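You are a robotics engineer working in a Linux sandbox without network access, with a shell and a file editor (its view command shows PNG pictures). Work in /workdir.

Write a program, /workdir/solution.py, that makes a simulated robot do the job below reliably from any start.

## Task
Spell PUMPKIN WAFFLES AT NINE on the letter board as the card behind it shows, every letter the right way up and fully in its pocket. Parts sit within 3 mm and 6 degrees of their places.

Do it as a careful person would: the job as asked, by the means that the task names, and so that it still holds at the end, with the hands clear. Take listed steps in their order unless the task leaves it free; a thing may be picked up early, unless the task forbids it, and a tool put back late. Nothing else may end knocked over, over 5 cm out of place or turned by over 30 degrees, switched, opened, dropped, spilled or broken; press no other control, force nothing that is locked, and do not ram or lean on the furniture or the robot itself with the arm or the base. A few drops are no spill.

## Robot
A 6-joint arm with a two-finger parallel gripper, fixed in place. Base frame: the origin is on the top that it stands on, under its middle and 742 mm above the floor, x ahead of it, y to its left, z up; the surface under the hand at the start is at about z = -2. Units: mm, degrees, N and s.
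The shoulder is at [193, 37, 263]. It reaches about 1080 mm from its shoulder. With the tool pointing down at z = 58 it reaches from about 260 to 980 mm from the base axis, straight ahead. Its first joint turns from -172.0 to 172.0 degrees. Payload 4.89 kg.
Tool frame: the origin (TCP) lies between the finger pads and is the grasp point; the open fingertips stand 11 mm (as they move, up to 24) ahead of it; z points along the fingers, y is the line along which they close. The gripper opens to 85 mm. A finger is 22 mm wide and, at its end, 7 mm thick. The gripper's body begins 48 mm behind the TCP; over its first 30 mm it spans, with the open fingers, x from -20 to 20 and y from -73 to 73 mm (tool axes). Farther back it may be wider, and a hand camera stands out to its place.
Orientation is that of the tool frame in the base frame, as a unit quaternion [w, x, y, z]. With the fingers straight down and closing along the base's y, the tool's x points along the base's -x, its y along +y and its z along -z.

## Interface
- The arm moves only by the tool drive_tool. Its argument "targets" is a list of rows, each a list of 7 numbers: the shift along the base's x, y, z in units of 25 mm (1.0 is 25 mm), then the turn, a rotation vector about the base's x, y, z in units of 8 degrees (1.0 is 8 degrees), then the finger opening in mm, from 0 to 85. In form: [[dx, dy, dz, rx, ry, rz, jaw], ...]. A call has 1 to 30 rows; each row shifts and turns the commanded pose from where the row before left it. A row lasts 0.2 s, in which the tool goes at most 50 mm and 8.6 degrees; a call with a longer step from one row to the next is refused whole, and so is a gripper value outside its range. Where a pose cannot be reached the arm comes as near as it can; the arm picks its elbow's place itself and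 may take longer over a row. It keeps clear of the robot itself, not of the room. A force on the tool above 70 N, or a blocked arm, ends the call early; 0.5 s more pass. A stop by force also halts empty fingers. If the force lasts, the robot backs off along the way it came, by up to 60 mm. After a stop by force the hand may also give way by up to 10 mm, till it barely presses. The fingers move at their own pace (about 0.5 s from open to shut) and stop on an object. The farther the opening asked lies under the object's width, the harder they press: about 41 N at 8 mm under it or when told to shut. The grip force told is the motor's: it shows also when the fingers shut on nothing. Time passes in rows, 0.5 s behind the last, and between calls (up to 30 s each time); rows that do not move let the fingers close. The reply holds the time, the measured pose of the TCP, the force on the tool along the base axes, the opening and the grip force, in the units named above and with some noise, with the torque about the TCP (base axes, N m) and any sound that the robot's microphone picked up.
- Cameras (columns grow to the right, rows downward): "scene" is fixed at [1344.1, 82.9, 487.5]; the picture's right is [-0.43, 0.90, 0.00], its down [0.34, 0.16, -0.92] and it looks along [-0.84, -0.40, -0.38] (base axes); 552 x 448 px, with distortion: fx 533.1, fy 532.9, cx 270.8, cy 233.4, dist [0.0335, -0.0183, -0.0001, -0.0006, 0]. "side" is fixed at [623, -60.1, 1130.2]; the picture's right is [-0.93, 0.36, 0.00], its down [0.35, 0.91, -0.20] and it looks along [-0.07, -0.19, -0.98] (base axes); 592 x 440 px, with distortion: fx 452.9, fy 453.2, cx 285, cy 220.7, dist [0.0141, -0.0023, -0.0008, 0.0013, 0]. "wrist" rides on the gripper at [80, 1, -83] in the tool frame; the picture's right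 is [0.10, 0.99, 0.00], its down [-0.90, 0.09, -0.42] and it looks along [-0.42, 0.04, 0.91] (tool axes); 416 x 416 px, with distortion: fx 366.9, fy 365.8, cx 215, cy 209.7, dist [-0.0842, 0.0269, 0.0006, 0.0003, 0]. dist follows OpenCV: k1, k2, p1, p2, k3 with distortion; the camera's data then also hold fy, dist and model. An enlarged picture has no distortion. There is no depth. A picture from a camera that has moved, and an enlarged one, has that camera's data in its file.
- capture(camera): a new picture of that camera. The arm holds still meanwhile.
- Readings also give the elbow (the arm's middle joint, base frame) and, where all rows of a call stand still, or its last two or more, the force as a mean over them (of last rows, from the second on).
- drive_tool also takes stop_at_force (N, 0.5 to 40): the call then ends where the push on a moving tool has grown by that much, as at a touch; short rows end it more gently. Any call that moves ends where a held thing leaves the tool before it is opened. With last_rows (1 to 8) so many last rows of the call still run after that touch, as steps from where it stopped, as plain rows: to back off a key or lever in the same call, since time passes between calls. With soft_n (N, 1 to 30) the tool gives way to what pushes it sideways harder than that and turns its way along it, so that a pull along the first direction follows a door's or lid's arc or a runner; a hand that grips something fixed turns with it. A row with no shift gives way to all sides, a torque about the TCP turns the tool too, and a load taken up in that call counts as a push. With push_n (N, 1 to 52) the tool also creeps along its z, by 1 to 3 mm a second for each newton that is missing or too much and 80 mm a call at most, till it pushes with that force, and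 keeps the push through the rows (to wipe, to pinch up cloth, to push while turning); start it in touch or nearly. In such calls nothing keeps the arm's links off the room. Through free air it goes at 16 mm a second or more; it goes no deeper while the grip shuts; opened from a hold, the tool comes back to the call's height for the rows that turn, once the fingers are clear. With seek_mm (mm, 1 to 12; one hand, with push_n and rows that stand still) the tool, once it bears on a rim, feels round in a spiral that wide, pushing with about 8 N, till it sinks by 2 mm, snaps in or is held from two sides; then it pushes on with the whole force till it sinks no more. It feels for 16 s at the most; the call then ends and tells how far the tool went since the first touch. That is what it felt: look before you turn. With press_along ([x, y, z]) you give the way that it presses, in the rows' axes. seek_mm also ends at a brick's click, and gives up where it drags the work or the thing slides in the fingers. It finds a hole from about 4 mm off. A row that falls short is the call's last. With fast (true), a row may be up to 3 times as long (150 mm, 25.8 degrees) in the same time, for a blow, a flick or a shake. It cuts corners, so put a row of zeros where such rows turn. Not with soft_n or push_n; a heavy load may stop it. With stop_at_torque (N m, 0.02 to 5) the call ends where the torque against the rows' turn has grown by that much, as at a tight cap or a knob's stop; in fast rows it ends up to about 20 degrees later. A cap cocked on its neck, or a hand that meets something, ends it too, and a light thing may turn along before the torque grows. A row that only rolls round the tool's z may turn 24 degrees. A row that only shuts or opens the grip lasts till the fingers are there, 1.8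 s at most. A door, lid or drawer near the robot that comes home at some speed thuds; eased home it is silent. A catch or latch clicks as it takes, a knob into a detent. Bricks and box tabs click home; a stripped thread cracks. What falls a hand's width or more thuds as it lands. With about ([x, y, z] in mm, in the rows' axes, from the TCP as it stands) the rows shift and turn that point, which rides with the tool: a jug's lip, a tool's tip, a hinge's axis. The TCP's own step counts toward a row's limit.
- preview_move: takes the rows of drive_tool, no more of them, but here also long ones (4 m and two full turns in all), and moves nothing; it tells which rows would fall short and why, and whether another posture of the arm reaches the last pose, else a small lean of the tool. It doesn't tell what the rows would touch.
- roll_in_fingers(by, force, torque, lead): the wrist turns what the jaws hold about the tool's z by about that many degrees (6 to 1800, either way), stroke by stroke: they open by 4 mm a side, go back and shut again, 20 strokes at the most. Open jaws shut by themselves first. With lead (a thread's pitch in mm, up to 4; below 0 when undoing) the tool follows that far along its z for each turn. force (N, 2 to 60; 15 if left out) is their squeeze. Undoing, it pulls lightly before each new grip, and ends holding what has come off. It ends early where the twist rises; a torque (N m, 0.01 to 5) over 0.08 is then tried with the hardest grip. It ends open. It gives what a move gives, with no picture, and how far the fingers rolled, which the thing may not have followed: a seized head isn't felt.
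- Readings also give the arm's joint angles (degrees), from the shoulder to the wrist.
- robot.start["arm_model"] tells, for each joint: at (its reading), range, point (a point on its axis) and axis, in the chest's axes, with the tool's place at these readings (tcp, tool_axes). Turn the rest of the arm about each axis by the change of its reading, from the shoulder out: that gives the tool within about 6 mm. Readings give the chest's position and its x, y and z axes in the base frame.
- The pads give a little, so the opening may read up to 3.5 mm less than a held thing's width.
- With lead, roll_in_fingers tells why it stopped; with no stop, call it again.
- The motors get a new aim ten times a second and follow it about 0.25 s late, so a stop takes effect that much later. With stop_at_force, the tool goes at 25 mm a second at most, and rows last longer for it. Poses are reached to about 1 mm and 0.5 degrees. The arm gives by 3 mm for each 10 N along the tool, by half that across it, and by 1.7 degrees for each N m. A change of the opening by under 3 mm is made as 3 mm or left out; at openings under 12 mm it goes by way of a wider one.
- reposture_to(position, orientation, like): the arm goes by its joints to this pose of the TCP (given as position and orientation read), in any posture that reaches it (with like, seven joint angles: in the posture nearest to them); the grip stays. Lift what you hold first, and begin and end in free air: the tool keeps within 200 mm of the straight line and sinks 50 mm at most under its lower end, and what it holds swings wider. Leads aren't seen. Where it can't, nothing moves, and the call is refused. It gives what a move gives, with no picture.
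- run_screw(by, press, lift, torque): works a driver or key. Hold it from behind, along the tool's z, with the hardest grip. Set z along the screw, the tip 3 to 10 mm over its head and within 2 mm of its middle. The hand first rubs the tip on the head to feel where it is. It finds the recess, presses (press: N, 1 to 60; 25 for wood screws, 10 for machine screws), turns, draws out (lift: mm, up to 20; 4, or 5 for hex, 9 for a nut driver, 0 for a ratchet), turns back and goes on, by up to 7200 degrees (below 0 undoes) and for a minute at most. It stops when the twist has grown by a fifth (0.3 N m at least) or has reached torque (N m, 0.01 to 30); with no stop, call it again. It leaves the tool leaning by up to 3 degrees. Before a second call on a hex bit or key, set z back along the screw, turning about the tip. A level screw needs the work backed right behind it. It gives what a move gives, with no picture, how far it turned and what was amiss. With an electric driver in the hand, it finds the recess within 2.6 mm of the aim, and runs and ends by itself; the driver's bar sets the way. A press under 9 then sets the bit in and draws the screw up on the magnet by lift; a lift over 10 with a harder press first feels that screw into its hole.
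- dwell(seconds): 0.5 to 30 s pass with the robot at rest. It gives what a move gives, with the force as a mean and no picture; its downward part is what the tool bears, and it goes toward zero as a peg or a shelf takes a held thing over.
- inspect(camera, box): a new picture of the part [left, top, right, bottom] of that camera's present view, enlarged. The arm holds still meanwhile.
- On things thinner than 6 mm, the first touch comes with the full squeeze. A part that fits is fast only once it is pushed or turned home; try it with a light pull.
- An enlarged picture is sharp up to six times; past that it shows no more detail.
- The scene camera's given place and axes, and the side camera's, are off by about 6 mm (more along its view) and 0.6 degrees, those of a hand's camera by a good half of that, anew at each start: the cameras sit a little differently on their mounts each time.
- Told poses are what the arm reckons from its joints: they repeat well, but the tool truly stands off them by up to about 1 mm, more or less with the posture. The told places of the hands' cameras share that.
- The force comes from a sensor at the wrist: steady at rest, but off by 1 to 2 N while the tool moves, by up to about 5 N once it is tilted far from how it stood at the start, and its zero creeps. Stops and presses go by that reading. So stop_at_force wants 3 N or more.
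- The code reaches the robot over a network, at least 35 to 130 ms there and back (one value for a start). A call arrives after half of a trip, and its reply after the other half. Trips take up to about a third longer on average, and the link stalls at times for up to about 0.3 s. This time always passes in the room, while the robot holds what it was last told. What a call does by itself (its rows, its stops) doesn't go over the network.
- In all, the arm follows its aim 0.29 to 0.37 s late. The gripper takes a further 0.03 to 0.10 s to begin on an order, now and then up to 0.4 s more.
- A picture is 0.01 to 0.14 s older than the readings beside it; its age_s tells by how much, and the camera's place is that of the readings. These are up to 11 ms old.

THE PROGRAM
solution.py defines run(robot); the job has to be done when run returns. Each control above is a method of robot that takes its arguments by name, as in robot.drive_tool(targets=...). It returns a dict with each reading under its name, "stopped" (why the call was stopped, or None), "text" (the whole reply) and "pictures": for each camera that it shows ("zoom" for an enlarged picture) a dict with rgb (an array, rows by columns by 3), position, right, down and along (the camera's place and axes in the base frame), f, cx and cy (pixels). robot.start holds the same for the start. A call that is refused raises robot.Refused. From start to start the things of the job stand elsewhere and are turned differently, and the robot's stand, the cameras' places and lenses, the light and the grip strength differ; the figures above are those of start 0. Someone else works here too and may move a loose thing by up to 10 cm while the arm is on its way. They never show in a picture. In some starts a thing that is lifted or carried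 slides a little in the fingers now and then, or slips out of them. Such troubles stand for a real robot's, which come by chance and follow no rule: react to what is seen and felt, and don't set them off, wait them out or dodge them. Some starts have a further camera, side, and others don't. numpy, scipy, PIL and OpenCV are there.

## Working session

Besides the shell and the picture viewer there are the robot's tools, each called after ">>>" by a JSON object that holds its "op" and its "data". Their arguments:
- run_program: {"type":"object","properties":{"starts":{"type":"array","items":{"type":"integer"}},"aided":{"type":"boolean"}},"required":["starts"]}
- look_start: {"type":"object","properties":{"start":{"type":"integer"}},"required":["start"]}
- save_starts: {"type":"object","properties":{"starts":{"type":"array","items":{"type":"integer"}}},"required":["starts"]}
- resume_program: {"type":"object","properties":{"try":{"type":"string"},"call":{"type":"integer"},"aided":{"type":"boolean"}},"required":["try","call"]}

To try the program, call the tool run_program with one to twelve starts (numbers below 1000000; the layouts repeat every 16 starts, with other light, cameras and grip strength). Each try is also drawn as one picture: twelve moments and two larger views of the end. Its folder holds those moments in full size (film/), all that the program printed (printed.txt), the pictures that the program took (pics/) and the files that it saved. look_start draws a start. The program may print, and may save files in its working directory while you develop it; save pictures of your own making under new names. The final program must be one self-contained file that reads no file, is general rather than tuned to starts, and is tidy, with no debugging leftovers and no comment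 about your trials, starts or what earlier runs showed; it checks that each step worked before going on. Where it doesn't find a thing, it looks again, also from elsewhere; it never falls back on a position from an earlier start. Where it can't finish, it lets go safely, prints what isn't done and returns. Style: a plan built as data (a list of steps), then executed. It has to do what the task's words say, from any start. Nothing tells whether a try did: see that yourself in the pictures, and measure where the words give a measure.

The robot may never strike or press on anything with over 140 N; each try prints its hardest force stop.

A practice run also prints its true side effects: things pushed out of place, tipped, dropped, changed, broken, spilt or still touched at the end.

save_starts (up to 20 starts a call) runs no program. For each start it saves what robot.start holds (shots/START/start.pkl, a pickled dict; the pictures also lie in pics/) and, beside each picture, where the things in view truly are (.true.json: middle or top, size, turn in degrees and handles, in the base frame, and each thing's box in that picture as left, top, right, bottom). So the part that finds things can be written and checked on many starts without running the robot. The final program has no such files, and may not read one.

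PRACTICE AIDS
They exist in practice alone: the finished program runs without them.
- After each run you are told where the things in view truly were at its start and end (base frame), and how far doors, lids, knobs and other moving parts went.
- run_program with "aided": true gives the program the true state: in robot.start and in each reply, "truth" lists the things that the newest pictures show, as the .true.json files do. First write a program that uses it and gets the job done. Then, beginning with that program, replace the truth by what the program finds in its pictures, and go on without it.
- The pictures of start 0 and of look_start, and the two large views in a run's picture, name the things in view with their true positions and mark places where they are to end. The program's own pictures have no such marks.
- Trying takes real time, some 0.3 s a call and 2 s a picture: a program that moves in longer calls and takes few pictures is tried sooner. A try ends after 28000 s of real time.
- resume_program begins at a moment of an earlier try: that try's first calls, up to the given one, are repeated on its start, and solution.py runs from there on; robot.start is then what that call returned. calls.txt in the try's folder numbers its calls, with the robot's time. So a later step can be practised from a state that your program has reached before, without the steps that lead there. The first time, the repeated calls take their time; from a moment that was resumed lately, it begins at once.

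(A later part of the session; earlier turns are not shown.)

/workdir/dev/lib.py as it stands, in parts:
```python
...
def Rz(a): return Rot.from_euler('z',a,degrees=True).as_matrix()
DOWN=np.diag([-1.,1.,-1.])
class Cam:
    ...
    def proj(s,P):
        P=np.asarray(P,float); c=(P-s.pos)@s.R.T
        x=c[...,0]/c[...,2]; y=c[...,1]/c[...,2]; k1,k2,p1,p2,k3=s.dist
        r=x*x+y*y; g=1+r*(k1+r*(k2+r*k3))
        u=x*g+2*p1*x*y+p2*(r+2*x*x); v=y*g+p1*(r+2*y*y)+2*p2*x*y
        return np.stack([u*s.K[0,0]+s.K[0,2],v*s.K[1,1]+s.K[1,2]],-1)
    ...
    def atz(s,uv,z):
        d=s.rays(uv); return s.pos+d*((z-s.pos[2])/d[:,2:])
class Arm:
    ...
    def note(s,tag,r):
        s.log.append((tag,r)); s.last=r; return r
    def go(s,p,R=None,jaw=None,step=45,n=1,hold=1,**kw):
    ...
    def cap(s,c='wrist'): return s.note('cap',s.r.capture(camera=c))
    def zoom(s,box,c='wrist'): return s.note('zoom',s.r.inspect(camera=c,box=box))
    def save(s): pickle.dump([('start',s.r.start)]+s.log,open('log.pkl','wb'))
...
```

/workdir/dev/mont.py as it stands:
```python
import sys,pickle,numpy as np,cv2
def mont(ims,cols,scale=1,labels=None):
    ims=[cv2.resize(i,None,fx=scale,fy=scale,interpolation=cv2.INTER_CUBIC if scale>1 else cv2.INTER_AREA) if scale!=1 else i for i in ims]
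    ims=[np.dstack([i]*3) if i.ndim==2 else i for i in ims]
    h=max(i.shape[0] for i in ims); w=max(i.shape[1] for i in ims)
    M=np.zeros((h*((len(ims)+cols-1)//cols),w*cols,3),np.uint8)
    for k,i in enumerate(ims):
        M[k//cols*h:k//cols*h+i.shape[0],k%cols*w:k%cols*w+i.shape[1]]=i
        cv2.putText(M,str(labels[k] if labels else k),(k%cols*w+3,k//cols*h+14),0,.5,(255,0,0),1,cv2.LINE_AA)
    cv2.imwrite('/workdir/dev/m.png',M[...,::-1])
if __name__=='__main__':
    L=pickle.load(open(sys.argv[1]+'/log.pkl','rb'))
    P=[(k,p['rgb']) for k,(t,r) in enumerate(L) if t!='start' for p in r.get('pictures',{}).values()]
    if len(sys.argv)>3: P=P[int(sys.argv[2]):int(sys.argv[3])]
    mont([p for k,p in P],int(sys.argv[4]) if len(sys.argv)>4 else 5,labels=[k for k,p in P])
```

View /workdir/dev/m.png

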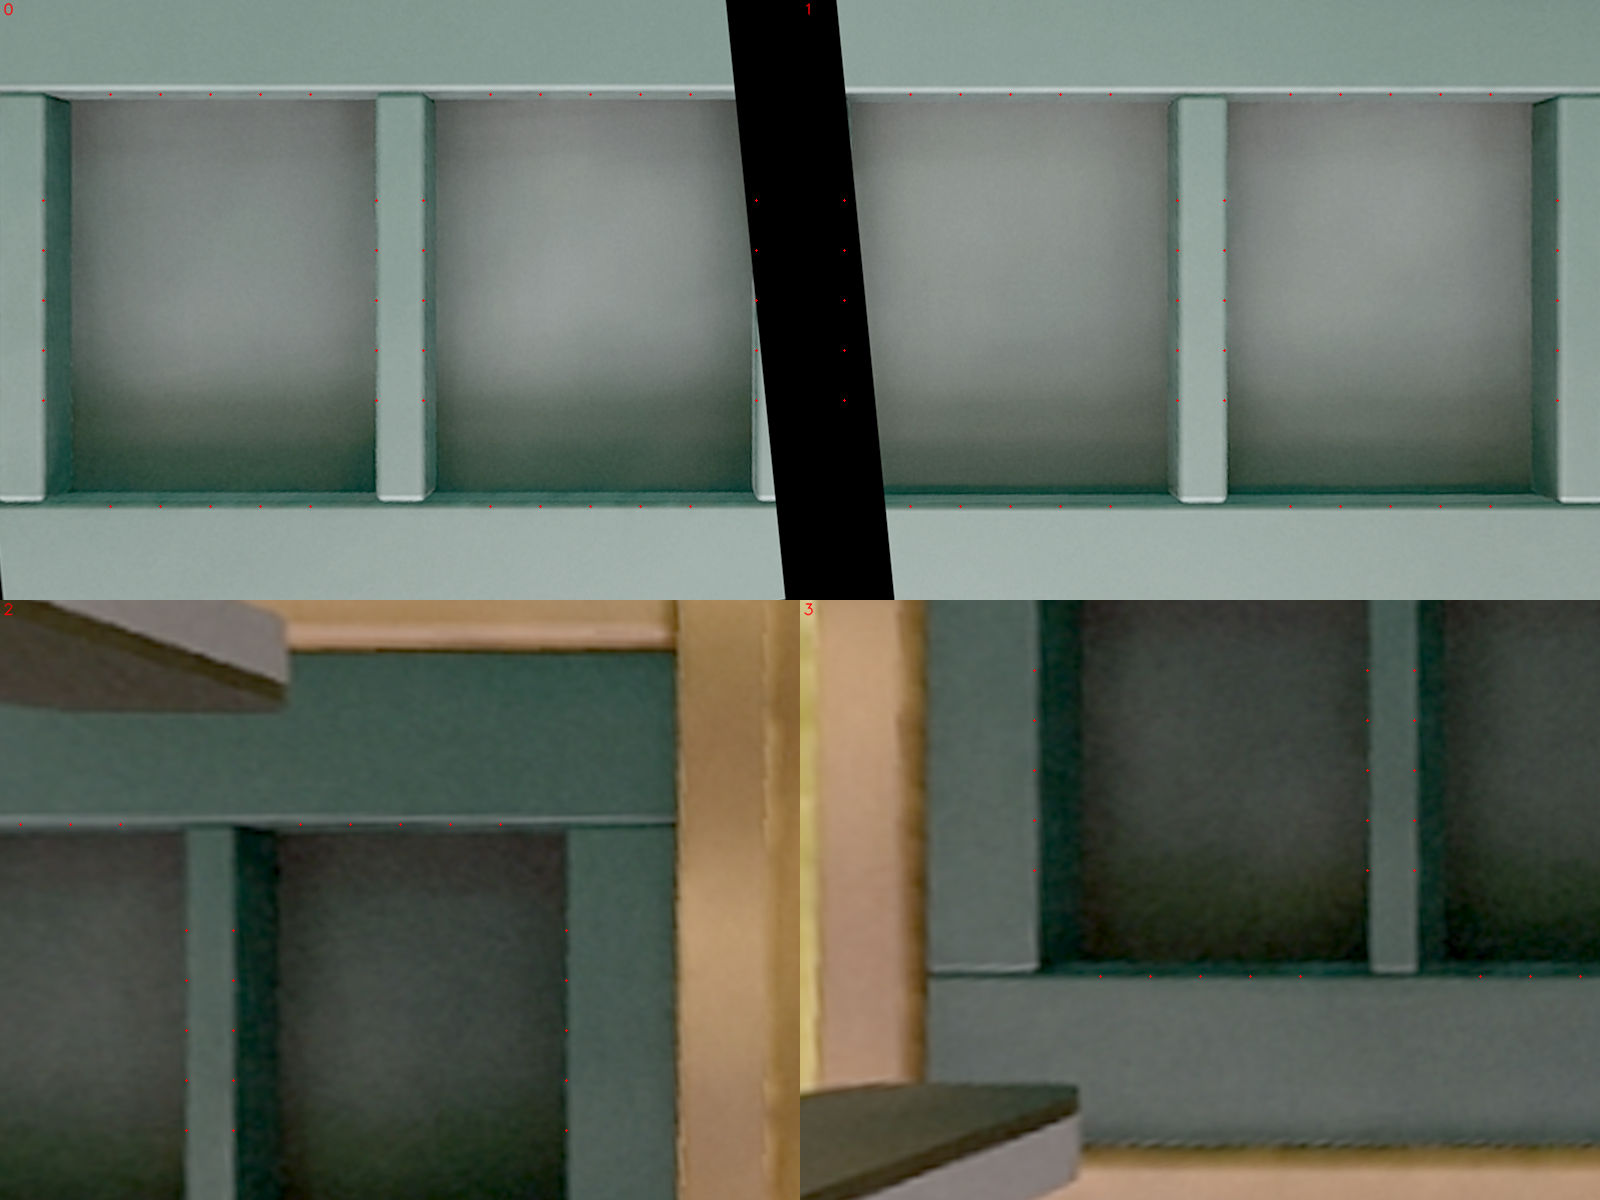

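```bash
cd /workdir; cat > dev/g1.py <<'EOF'
import sys; sys.path.insert(0,'dev')
from lib import *; from mont import mont
from scipy.optimize import least_squares
from scipy.ndimage import map_coordinates, gaussian_filter
import copy
np.set_printoptions(suppress=True,linewidth=200)
L=pickle.load(open('runs/005_start0/log.pkl','rb')); x0=np.load('dev/x0.npy')
def cor(c,h):
    d=copy.copy(c); d.pos=c.pos+h[:3]@c.R; d.R=Rot.from_rotvec(h[3:6],degrees=True).as_matrix().T@c.R; return d
ks=list(range(46,152,5)); names='FNSNUILFIAEARNPKMPTWOE'
truth=L[0][1]['truth']; out=[]; ims=[]
for k,nm in zip(ks,names):
    c=cor(Cam(L[k][1]['pictures']['zoom']),x0[6:12]); im=c.rgb.astype(float)
    white=gaussian_filter(im[...,2]-.5*im[...,0],1)   # tile vs wood
    dark=(im.mean(2)<90).astype(np.uint8); n,lab,st,ce=cv2.connectedComponentsWithStats(dark)
    j=min([j for j in range(1,n) if st[j,4]>1500],key=lambda j:np.hypot(*(ce[j]-208)))
    p0=c.atz([ce[j]],16)[0]
    def model(x,rb=1.0):
        R=Rz(x[3]); o=np.array(x[:3]); v=(c.pos-o)@R; P=[];N=[]
        for n,h,l in (((1,0,0),16,16),((-1,0,0),16,16),((0,1,0),20,12),((0,-1,0),20,12)):
            n=np.array(n,float); t=np.cross([0,0,1],n); vis=v@n>h
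            for s in np.linspace(-l,l,15):
                cen=n*(h-rb)+t*s+np.array([0,0,-18+rb if vis else -rb]); m=np.cross(t,v-cen); m/=np.linalg.norm(m); m*=np.sign(m@n)
                P.append(cen+rb*m); N.append(m)
        return o+np.array(P)@R.T,np.array(N)@R.T
    def meas(x,rng):
        P,N=model(x); ts=np.linspace(-rng,rng,61); uv=c.proj(P[:,None]+ts[None,:,None]*N[:,None])
        g=-np.gradient(map_coordinates(white,[uv[...,1],uv[...,0]],order=3),axis=1); i=g.argmax(1)
        return P+ts[i][:,None]*N,N,g.max(1)
    t=[t for t in truth if np.hypot(*(np.array(t['centre'][:2])-p0[:2]))<15]
    best=None
    for yaw in ([t[0]['yaw']] if t else range(0,180,6)):
        x=np.r_[p0,yaw]
        for rng in (5,3,2,1,1):
            Q,N,g=meas(x,rng)
            r=least_squares(lambda x:((model(x)[0]-Q)*N).sum(1),x,loss='cauchy',f_scale=rng/8); x=r.x
        sc=np.abs(r.fun).mean()+abs(x[2]-16)*.05
        if best is None or sc<best[0]: best=(sc,x)
    sc,x=best
    if not t and nm in 'ER':
        pass
    def rect(x):
        u,v=np.meshgrid(np.arange(-18,18.01,.05),np.arange(22,-22.01,-.05)); R=Rz(x[3])
        uv=c.proj(x[:3]+u[...,None]*R[:,0]+v[...,None]*R[:,1]).astype(np.float32)
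        return cv2.remap(c.rgb,uv[...,0],uv[...,1],cv2.INTER_CUBIC)
    I=rect(x); g=I.mean(2)[100:-100,80:-80]; lo,hi=np.percentile(g,[3,70]); ys,xs=np.nonzero(g<(lo+hi)/2)
    bb=np.array([(xs.min()+80)*.05-18,(xs.max()+80)*.05-18,22-(ys.max()+100)*.05,22-(ys.min()+100)*.05])
    print(nm,round(sc,3),x.round(1),(x-np.r_[t[0]['centre'],t[0]['yaw']]-[0,0,9,0]).round(1) if t else '','bbox',bb.round(2),'mid',((bb[0]+bb[1])/2).round(2),((bb[2]+bb[3])/2).round(2))
    out.append((nm,x,bool(t),I)); ims.append(I)
pickle.dump(out,open('dev/glyphs.pkl','wb'))
mont(ims,8,.3)
EOF
python3 dev/g1.py
```

```text
F 0.022 [ 234.3 -379.9   15.7   -4.8] [ 0.3  0.1 -0.3  0.2] bbox [ -7.65   8.3  -10.7   10.95] mid 0.33 0.12
N 0.015 [ 107.1 -436.    15.8   53. ] [ 0.1  0.  -0.2 -0. ] bbox [ -9.45   9.05 -10.55  11.05] mid -0.2 0.25
S 0.034 [ 116.7 -557.8   16.1 -168.6] [ 0.7 -0.8  0.1  0.4] bbox [ -9.25   8.85 -10.65  10.95] mid -0.2 0.15
N 0.023 [ 244.4 -501.8   15.6  154.8]  bbox [ -9.3    9.2  -10.6   11.05] mid -0.05 0.22
U 0.038 [ 348.8 -514.3   15.6  -57.9] [ 0.8 -0.3 -0.4  0.1] bbox [ -9.45   9.25 -10.75  10.9 ] mid -0.1 0.07
I 0.03 [ 421.9 -529.7   15.7  -57.1] [ 0.9  0.3 -0.3 -0.1] bbox [ -2.35   2.2  -10.75  10.9 ] mid -0.07 0.07
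L 0.042 [ 676.2 -633.5   16.4  -33.9] [1.2 0.5 0.4 0.1] bbox [ -7.45   8.7  -10.7   10.9 ] mid 0.63 0.1
F 0.003 [ 720.3 -547.2   16.  -171.4] [ 1.3  0.8 -0.  -0.4] bbox [ -7.6    8.35 -10.55  11.1 ] mid 0.38 0.27
I 0.014 [ 847.9 -531.3   16.1   37.7]  bbox [ -2.3    2.15 -10.85  10.85] mid -0.07 -0.0
A 0.013 [ 727.4 -452.2   16.1  -82.5] [1.4 0.8 0.1 0.5] bbox [-10.55  10.4  -10.6   11.1 ] mid -0.07 0.25
E 0.017 [ 861.7 -443.6   16.3   87.4]  bbox [ -8.65   9.   -10.8   10.9 ] mid 0.17 0.05
A 0.01 [ 779.8 -361.    16.1  -66.5] [1.8 1.  0.1 0.5] bbox [-10.55  10.45 -10.65  11.05] mid -0.05 0.2
R 0.05 [ 900.2 -293.5   16.2  -23.8]  bbox [-10.35   9.5  -10.95  10.7 ] mid -0.42 -0.13
N 0.019 [ 725.7 -274.9   15.9   15.3]  bbox [ -9.1    9.4  -11.05  10.55] mid 0.15 -0.25
P 0.043 [ 810.2 -226.4   16.2   83.3] [0.2 0.6 0.2 0.3] bbox [ -8.55   9.2  -10.75  10.9 ] mid 0.33 0.07
K 0.03 [ 462.5 -201.4   15.6 -169.6] [ 0.5 -0.4 -0.4  0.4] bbox [ -9.25  10.9  -10.55  11.1 ] mid 0.83 0.27
M 0.035 [ 354.6  -77.7   15.4 -111. ] [ 0.6  0.3 -0.6  0. ] bbox [-10.    10.05  -9.8    9.8 ] mid 0.03 -0.0
P 0.046 [ 264.4 -178.1   15.4  110.7] [ 0.4 -0.1 -0.6 -0.3] bbox [ -8.45   9.3  -10.55  11.1 ] mid 0.43 0.27
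T 0.041 [ 170.  -158.5   15.5  -10.4] [-0.  -0.5 -0.5 -0.4] bbox [ -9.45   9.1  -10.6   11.05] mid -0.17 0.22
W 0.027 [ 182.2 -231.2   15.6   16.3] [ 0.2 -0.2 -0.4  0.3] bbox [-12.    11.4   -8.35   8.8 ] mid -0.3 0.22
O 0.034 [ 213.6 -293.7   15.7  168.4]  bbox [-10.6   10.55 -10.7   10.9 ] mid -0.02 0.1
E 0.906 [ 303.8 -324.7    3.6   72.8] [ -4.2  -1.7 -12.4  -0.2] bbox [-10.45   8.3  -12.55  10.5 ] mid -1.07 -1.03
```

View /workdir/dev/m.png

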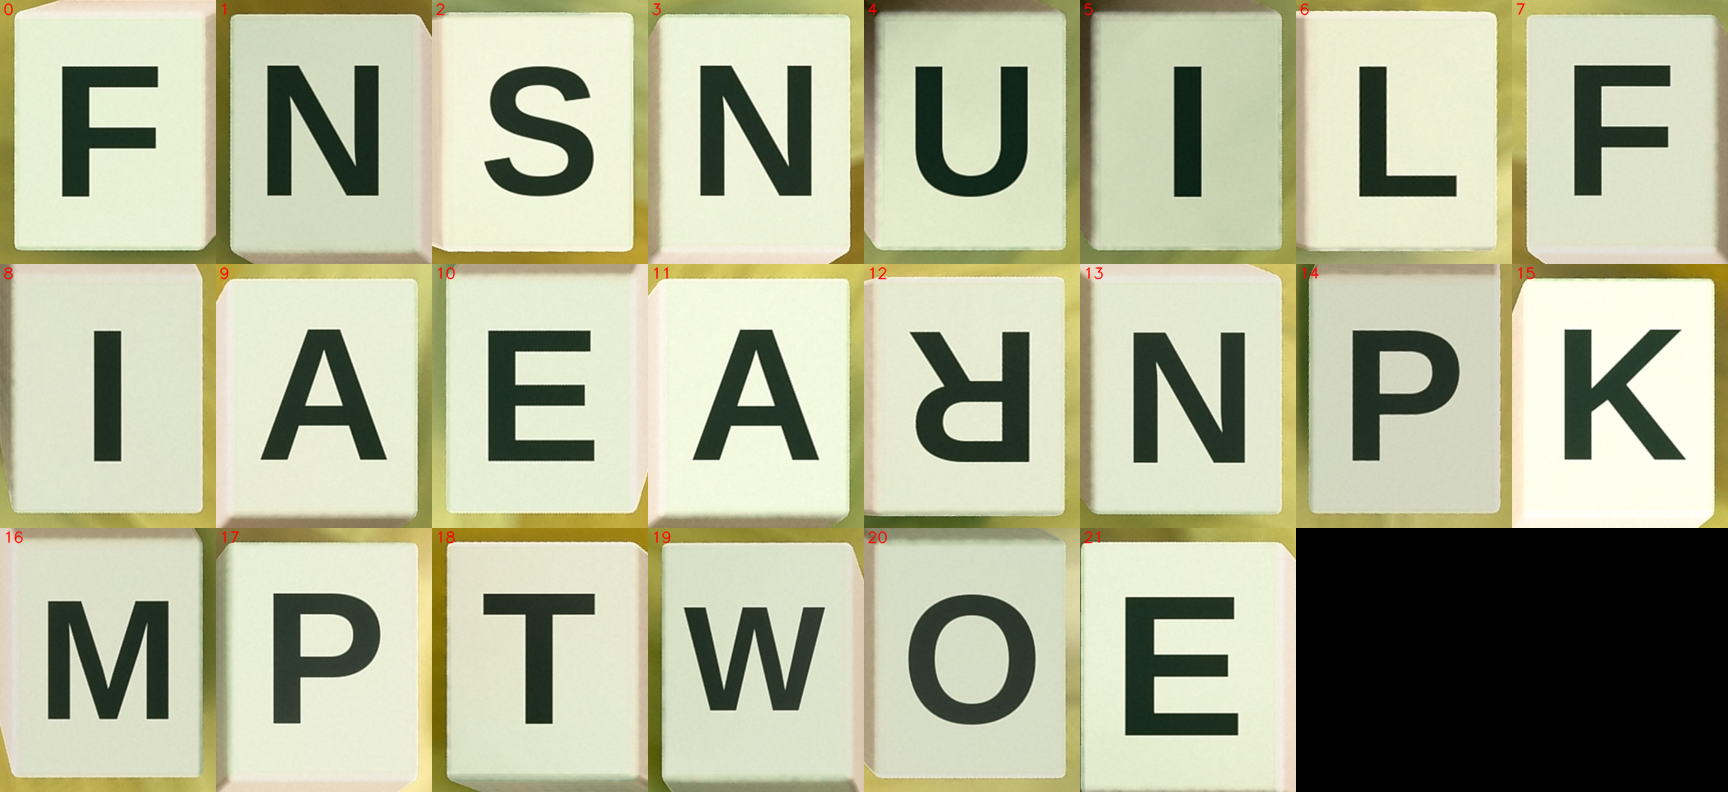

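```bash
cd /workdir; for rb in 0.5 1.5 2.0; do sed "s/rb=1.0/rb=$rb/" dev/g1.py > dev/g1b.py; echo rb $rb; python3 dev/g1b.py | awk '{printf "%s %s %s|", $1,$(NF-1),$NF}'; echo; done
cat dev/lib.py > solution.py; cat >> solution.py <<'EOF'
def run(robot):
    a=Arm(robot)
    B=Rz(170.31)@Rot.from_euler('xy',[11.94,.11],degrees=True).as_matrix(); bo=np.array([499.31,-371.64,48.45])
    def raw(d,jaw=None,n=1,**kw):
        d=np.array(d,float)/n/25
        r=robot.drive_tool(targets=[[*map(float,d),0,0,0,a.jaw if jaw is None else jaw]]*n,**kw); a.note('raw',r); return r
    def settle(p,R,n=3,tol=.15):
        for i in range(n):
            e=p-np.array(a.last['position'])
            if np.linalg.norm(e)<tol: break
            raw(e)
        a.p=np.array(p)
        return (np.array(a.last['position'])-p).round(2),i
    try:
        c=Cam(robot.start['pictures']['scene'])
        for yaw,jaw in ((25,50),(-65,50),(25,85)):
            a.go([700,-200,200],Rz(yaw)@DOWN,jaw=jaw,hold=3); u=c.proj([700,-200,300]); a.zoom([int(u[0]-150),max(0,int(u[1]-120)),int(u[0]+150),int(u[1]+120)],'scene')
        for p,yaw in (([400,-480,260],-100),([520,-500,260],-125),([300,-500,260],-75)):
            a.go(p,Rz(yaw)@DOWN); a.cap()
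        a.go([400,-150,300],Rz(-170)@DOWN); a.cap(); a.cap('side'); a.cap('scene')
        a.go([400,-150,200],Rz(-111)@DOWN,jaw=50)
        print('zero rows',[raw([0,0,0])['position'] for i in range(5)])
        print('0.1 steps',[raw([.1,0,0])['position'] for i in range(10)])
        print('0.3 steps',[raw([0,.3,0])['position'] for i in range(6)])
        print('-0.3 steps',[raw([0,-.3,0])['position'] for i in range(6)])
        print('z5 steps',[raw([0,0,-5])['position'] for i in range(6)])
        print('z5 steps',[raw([0,0,5])['position'] for i in range(6)])
        print('many',[raw([s*3.7,0,0],n=29)['position'] for s in (1,1,-1,-1)])
        a.p=np.array(a.last['position'])
        R=Rz(-111)@DOWN
        a.go([354.6,-77.7,60],R); a.go([354.6,-77.7,31],R); print(settle(np.array([354.6,-77.7,31]),R))
        a.go(a.p,jaw=25); g=np.array(a.last['position']); a.cap()
        a.go([354.6,-77.7,150]); a.go([450,-300,150],Rz(-50)@DOWN)
        R=B@Rz(180)@DOWN; h=g[2]+2   # TCP above the tile's bottom
        def hover(u,v,z): return bo+B@[u,v,z+h]
        a.go(hover(0,0,20),R); a.cap()
        loc=lambda r:((np.array(r['position'])-bo)@B-[0,0,h]).round(1)
        for u,v in [(0,0),(.5,0),(1,0),(1.5,0),(2.5,0),(-.5,0),(-1,0),(-1.5,0),(0,.5),(0,1),(0,1.5),(0,-.5),(0,-1),(0,-1.5)]:
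            a.go(hover(u,v,3),hold=0); s=settle(hover(u,v,3),R); l0=loc(a.last)
            r=raw(B@[0,0,-14],n=7,stop_at_force=5)
            print('TRY',(u,v),s,l0,'->',loc(r),(np.array(r['force'])@B).round(1),r['moment'],(r['stopped'] or '')[:16],r['clock'])
            r=raw(B@[0,0,4-loc(r)[2]]); a.p=np.array(r['position'])
        for u,v in [(1.5,0),(-1.5,1.5),(0,-2.5)]:
            a.go(hover(u,v,1),hold=0); s=settle(hover(u,v,1),R); l0=loc(a.last); t=a.last['clock']
            r=raw([0,0,0],n=3,push_n=8,seek_mm=4)
            print('SEEK',(u,v),l0,'->',loc(r),(np.array(r['force'])@B).round(1),r['stopped'],r['clock']-t,r['text'])
            r=raw(B@[0,0,6-loc(r)[2]]); a.p=np.array(r['position']); a.cap()
        a.go(hover(0,0,3),hold=0); s=settle(hover(0,0,3),R); r=raw(B@[0,0,-14],n=7,stop_at_force=5); print(loc(r)); a.cap()
        raw([0,0,0],jaw=48,n=2); a.jaw=48; raw(B@[0,0,40]); a.cap(); a.zoom([150,200,350,330],'scene')
    finally: a.save()
EOF
```

```text
rb 0.5
F 0.28 0.05|N -0.25 0.3|S -0.15 0.12|N 0.0 0.3|U -0.05 0.05|I -0.02 0.03|L 0.58 0.05|F 0.3 0.35|I -0.05 -0.05|A 0.0 0.32|E 0.12 -0.0|A 0.03 0.28|R 0.55 0.1|N 0.23 -0.3|P 0.28 0.05|K 0.88 0.3|M 0.08 -0.05|P 0.5 0.35|T -0.22 0.25|W -0.35 0.27|O -0.02 -0.05|E -1.07 -0.98|
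rb 1.5
F 0.38 0.15|N -0.15 0.2|S -0.22 0.17|N -0.07 0.2|U -0.12 0.15|I -0.1 0.12|L 0.58 0.15|F 0.4 0.22|I -0.12 0.07|A -0.12 0.2|E 0.23 0.1|A -0.1 0.15|R 0.45 0.15|N 0.13 -0.2|P 0.33 0.15|K 0.75 0.2|M 0.0 0.05|P 0.4 0.22|T -0.12 0.17|W -0.22 0.15|O -0.07 0.12|E -1.1 -1.05|
rb 2.0
F 0.43 0.2|N -0.07 0.12|S -0.22 0.17|N -0.12 0.12|U -0.2 0.17|I -0.15 0.17|L 0.75 0.17|F 0.48 0.15|I -0.15 0.12|A -0.15 0.12|E 0.28 0.17|A -0.15 0.1|R 0.33 0.2|N 0.08 -0.13|P 0.38 0.2|K 0.73 0.15|M -0.05 0.1|P 0.35 0.17|T -0.07 0.12|W -0.2 0.1|O 0.1 -0.2|E -1.12 -1.1|
```

>>> {"op": "run_program", "data": {"starts": [0]}}

```text
start 0: the program ran to its end; ended at 230 s after 183 calls; force stops 1, the hardest at 70 N; side effects: none; picture: runs/006_start0/film.png
truly, at the start (base frame, mm): letter p tile middle [810.0, -227.0, 7.0], turned 83.0 degrees; letter u tile middle [348.0, -514.0, 7.0], turned -58.0 degrees; letter m tile middle [354.0, -78.0, 7.0], turned -111.0 degrees; letter p tile middle [264.0, -178.0, 7.0], turned 111.0 degrees; letter k tile middle [462.0, -201.0, 7.0], turned -170.0 degrees; letter i tile middle [421.0, -530.0, 7.0], turned -57.0 degrees; letter n tile middle [107.0, -436.0, 7.0], turned 53.0 degrees; letter w tile middle [182.0, -231.0, 7.0], turned 16.0 degrees; letter a tile middle [778.0, -362.0, 7.0], turned -67.0 degrees; letter f tile middle [719.0, -548.0, 7.0], turned -171.0 degrees; letter f tile middle [234.0, -380.0, 7.0], turned -5.0 degrees; letter l tile middle [675.0, -634.0, 7.0], turned -34.0 degrees; letter e tile middle [308.0, -323.0, 7.0], turned 73.0 degrees; letter s tile middle [116.0, -557.0, 7.0], turned -169.0 degrees; letter a tile middle [726.0, -453.0, 7.0], turned -83.0 degrees; letter t tile middle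 [170.0, -158.0, 7.0], turned -10.0 degrees
truly, at the end (base frame, mm): letter p tile middle [810.0, -227.0, 7.0], turned 83.0 degrees; letter u tile middle [348.0, -514.0, 7.0], turned -58.0 degrees; letter m tile middle [344.0, 7.0, 7.0], turned -113.0 degrees; letter p tile middle [264.0, -178.0, 7.0], turned 111.0 degrees; letter k tile middle [462.0, -201.0, 7.0], turned -170.0 degrees; letter i tile middle [421.0, -530.0, 7.0], turned -57.0 degrees; letter n tile middle [107.0, -436.0, 7.0], turned 53.0 degrees; letter w tile middle [182.0, -231.0, 7.0], turned 16.0 degrees; letter a tile middle [778.0, -362.0, 7.0], turned -67.0 degrees; letter f tile middle [719.0, -548.0, 7.0], turned -171.0 degrees; letter f tile middle [234.0, -380.0, 7.0], turned -5.0 degrees; letter l tile middle [675.0, -634.0, 7.0], turned -34.0 degrees; letter e tile middle [308.0, -323.0, 7.0], turned 73.0 degrees; letter s tile middle [116.0, -557.0, 7.0], turned -169.0 degrees; letter a tile middle [726.0, -453.0, 7.0], turned -83.0 degrees; letter t tile middle [170.0, -158.0, 7.0], turned -10.0 degrees
.8, -39.6]
elbow: [211.0, -168.0, 623.2]
joints allow a turn about the tool's z of: [210.0, -130.0]
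the tool went since the first touch: [-0.1, 0.7, -0.1]
chest position: [0.0, -0.1, 263.3]
chest axes: [[1.0, 0.0, 0.0001], [0.0, 1.0, -0.0001], [-0.0001, 0.0001, 1.0]]
go [ 501.7 -366.5   81.7] err [-0.2 -0.2  0.4] [-0.13  0.15 -0.  ] F [0.1, -0.8, 0.5] w 25.1 0.1 J [-49.3, 30.4, 0.0, 115.5, 153.7, 99.2, -40.2] None t 208.8 []
SEEK (-1.5, 1.5) [-1.3  1.8  0.4] -> [ -1.2   1.6 -10.8] [-0.9 -0.   0.6] stopped in row 3: the force on the tool passed its limit at 70 N (the readings are from after the stop); the commanded pose is now the measured one 1.9000000000000057 clock: 213.3
position: [501.0, -368.9, 70.2]
orientation: [-0.009, 0.084, 0.991, -0.105]
force: [0.9, 0.0, 0.6]
mean force: [-0.02, 0.14, 2.89]
moment: [0.21, 0.02, -0.04]
grip_width: 25.1
grip_force: 0.1
joint angles: [-49.4, 31.9, 0.0, 115.5, 155.2, 99.3, -40.3]
elbow: [212.0, -165.9, 624.0]
joints allow a turn about the tool's z of: [210.0, -130.0]
chest position: [0.0, -0.1, 263.3]
chest axes: [[1.0, 0.0, 0.0], [0.0, 1.0, 0.0], [0.0, 0.0, 1.0]]
stops so far: 1, the hardest at 70 N
stopped in row 3: the force on the tool passed its limit at 70 N (the readings are from after the stop); the commanded pose is now the measured one
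go [ 500.8 -362.3   80.9] err [ 0.3  0.3 -0.9] [-0.13  0.15 -0.  ] F [0.5, -1.2, 0.7] w 25.1 0.1 J [-48.9, 30.3, 0.0, 116.1, 154.2, 99.3, -39.9] None t 215.1 []
SEEK (0, -2.5) [-0.4 -2.6  1.2] -> [  0.7  -1.3 -14.7] [-0.4  2.9  1.2] stopped in row 3: it sank and bears again, or is held from two sides; the commanded pose is now the measured one 3.5 clock: 221.3
position: [499.4, -366.6, 65.8]
orientation: [-0.009, 0.085, 0.991, -0.102]
force: [0.0, -2.6, 1.8]
mean force: [-0.42, -0.62, 5.27]
moment: [0.15, 0.03, -0.03]
grip_width: 25.1
grip_force: 0.1
joint angles: [-49.5, 32.2, 0.0, 115.9, 155.7, 99.0, -40.3]
elbow: [212.0, -167.9, 622.9]
joints allow a turn about the tool's z of: [210.0, -130.0]
the tool went since the first touch: [-0.8, -1.9, -5.0]
chest position: [0.0, -0.1, 263.3]
chest axes: [[1.0, 0.0, 0.0], [0.0, 1.0, 0.0], [0.0, 0.0, 1.0]]
stops so far: 1, the hardest at 70 N
stopped in row 3: it sank and bears again, or is held from two sides; the commanded pose is now the measured one
go [ 500.5 -364.3   83.4] err [ 0.1  0.  -0.5] [ 0.21  0.12 -0.  ] F [0.0, -0.9, 0.7] w 25.1 0.0 J [-49.3, 30.0, 0.0, 115.7, 153.3, 99.0, -40.2] None t 223.2 []
[  0.5  -0.3 -11.5]
```

```bash
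cd /workdir; grep -v "^go\|^[a-z ]*: " runs/006_start0/printed.txt | cut -c1-260 | head -24; python3 dev/mont.py runs/006_start0 0 12 4
```

```text
zero rows [[400.1, -150.0, 199.5], [400.1, -150.0, 199.5], [400.1, -150.0, 199.5], [400.1, -150.0, 199.5], [400.1, -150.0, 199.5]]
0.1 steps [[400.1, -150.0, 199.5], [400.1, -150.0, 199.5], [400.1, -150.0, 199.5], [400.1, -150.0, 199.5], [400.1, -150.0, 199.5], [400.1, -150.0, 199.5], [400.1, -150.0, 199.5], [400.1, -150.0, 199.5], [401.0, -149.6, 199.5], [400.9, -149.6, 199.5]]
0.3 steps [[400.9, -149.6, 199.5], [400.9, -149.6, 199.5], [400.9, -149.6, 199.5], [400.9, -149.6, 199.5], [400.4, -148.7, 199.6], [400.4, -148.8, 199.6]]
-0.3 steps [[400.4, -148.8, 199.6], [400.4, -148.8, 199.6], [401.0, -149.5, 199.4], [401.0, -149.5, 199.4], [401.0, -149.5, 199.4], [401.0, -149.5, 199.4]]
z5 steps [[401.0, -149.8, 194.3], [401.2, -149.8, 189.3], [400.8, -149.6, 184.0], [401.0, -149.7, 179.5], [401.0, -149.7, 174.5], [401.3, -149.7, 169.6]]
z5 steps [[401.0, -149.6, 174.6], [400.9, -149.5, 179.7], [401.4, -150.4, 185.1], [401.4, -150.4, 189.0], [401.2, -150.5, 194.1], [401.1, -150.2, 199.0]]
many [[403.4, -150.4, 198.9], [406.2, -149.9, 199.5], [404.1, -150.0, 199.7], [400.9, -150.4, 199.6]]
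(array([ 0.5, -0.1, -0.3]), 2)
TRY (0, 0) (array([-0.09,  0.15,  0.32]), 2) [ 0.1 -0.1  3.3] -> [  0.5  -0.3 -11.5] [0.2 0.7 0.6] [0.1, -0.04, 0.01]  102.6
TRY (0.5, 0) (array([0.61, 0.26, 0.12]), 2) [-0.1 -0.3  3.2] -> [  0.4  -0.5 -11. ] [-0.2  1.1  0.6] [0.18, 0.0, 0.0]  109.1
TRY (1, 0) (array([-0.  , -0.12, -0.08]), 0) [1.  0.1 2.9] -> [  1.4  -0.  -11.7] [-0.1  1.1  0.5] [0.18, -0.01, 0.0]  112.9
TRY (1.5, 0) (array([0.19, 0.5 , 0.33]), 2) [ 1.4 -0.4  3.4] -> [  2.2  -0.4 -11.3] [-0.4  1.4  0.8] [0.2, 0.03, 0.0]  119.4
TRY (2.5, 0) (array([-0.62,  0.03,  0.23]), 2) [3.1 0.1 3.2] -> [  3.3  -0.1 -11.5] [0.2 0.9 0.4] [0.14, -0.04, 0.01]  125.8
TRY (-0.5, 0) (array([-0.68, -0.37, -0.18]), 2) [0.1 0.4 2.7] -> [  0.6   0.5 -11.3] [0.1 1.  0.9] [0.14, -0.03, 0.03]  132.4
TRY (-1, 0) (array([0.63, 0.22, 0.52]), 2) [-1.6 -0.2  3.6] -> [ -1.3  -0.1 -10.7] [-0.1  0.6  1. ] [0.08, -0.01, -0.02]  138.9
TRY (-1.5, 0) (array([ 0.23, -0.1 , -0.08]), 2) [-1.7  0.   2.9] -> [ -1.2  -0.2 -11.4] [0.2 1.  0.7] [0.13, -0.07, 0.03]  145.4
TRY (0, 0.5) (array([-0.7 , -0.37,  0.72]), 2) [0.6 1.1 3.6] -> [  0.2   0.3 -10.8] [-0.1  0.9  0.4] [0.14, 0.0, 0.0]  151.9
TRY (0, 1) (array([-0.72,  0.41,  0.52]), 2) [0.8 0.8 3.6] -> [  0.9   0.7 -11.1] [-0.3  0.8  0.8] [0.13, 0.06, -0.01]  158.3
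TRY (0, 1.5) (array([-0.04, -0.11,  0.01]), 2) [0.  1.6 3. ] -> [  0.3   1.2 -10.8] [1.  0.  4.2] [0.16, -0.02, 0.02]  164.8
TRY (0, -0.5) (array([ 0.43,  1.17, -0.07]), 2) [-0.2 -1.7  3.2] -> [ -0.3  -0.7 -10.4] [-0.3  1.9  1.5] [0.17, 0.01, 0.01]  171.3
TRY (0, -1) (array([-0.75,  0.18,  0.43]), 2) [ 0.8 -1.   3.4] -> [  0.1  -0.9 -10. ] [-0.4  2.   1.9] [0.17, 0.02, 0.0]  177.8
TRY (0, -1.5) (array([ 0.07, -0.1 ,  0.53]), 2) [-0.1 -1.3  3.5] -> [  0.1  -0.7 -10.3] [-0.1  2.6  2.7] [0.18, 0.02, 0.0]  184.2
SEEK (1.5, 0) [ 1.5 -0.4  1. ] -> [  1.6  -0.3 -14.5] [0.  1.  9.3] None 18.30000000000001 clock: 206.9
grip_width: 25.1
```

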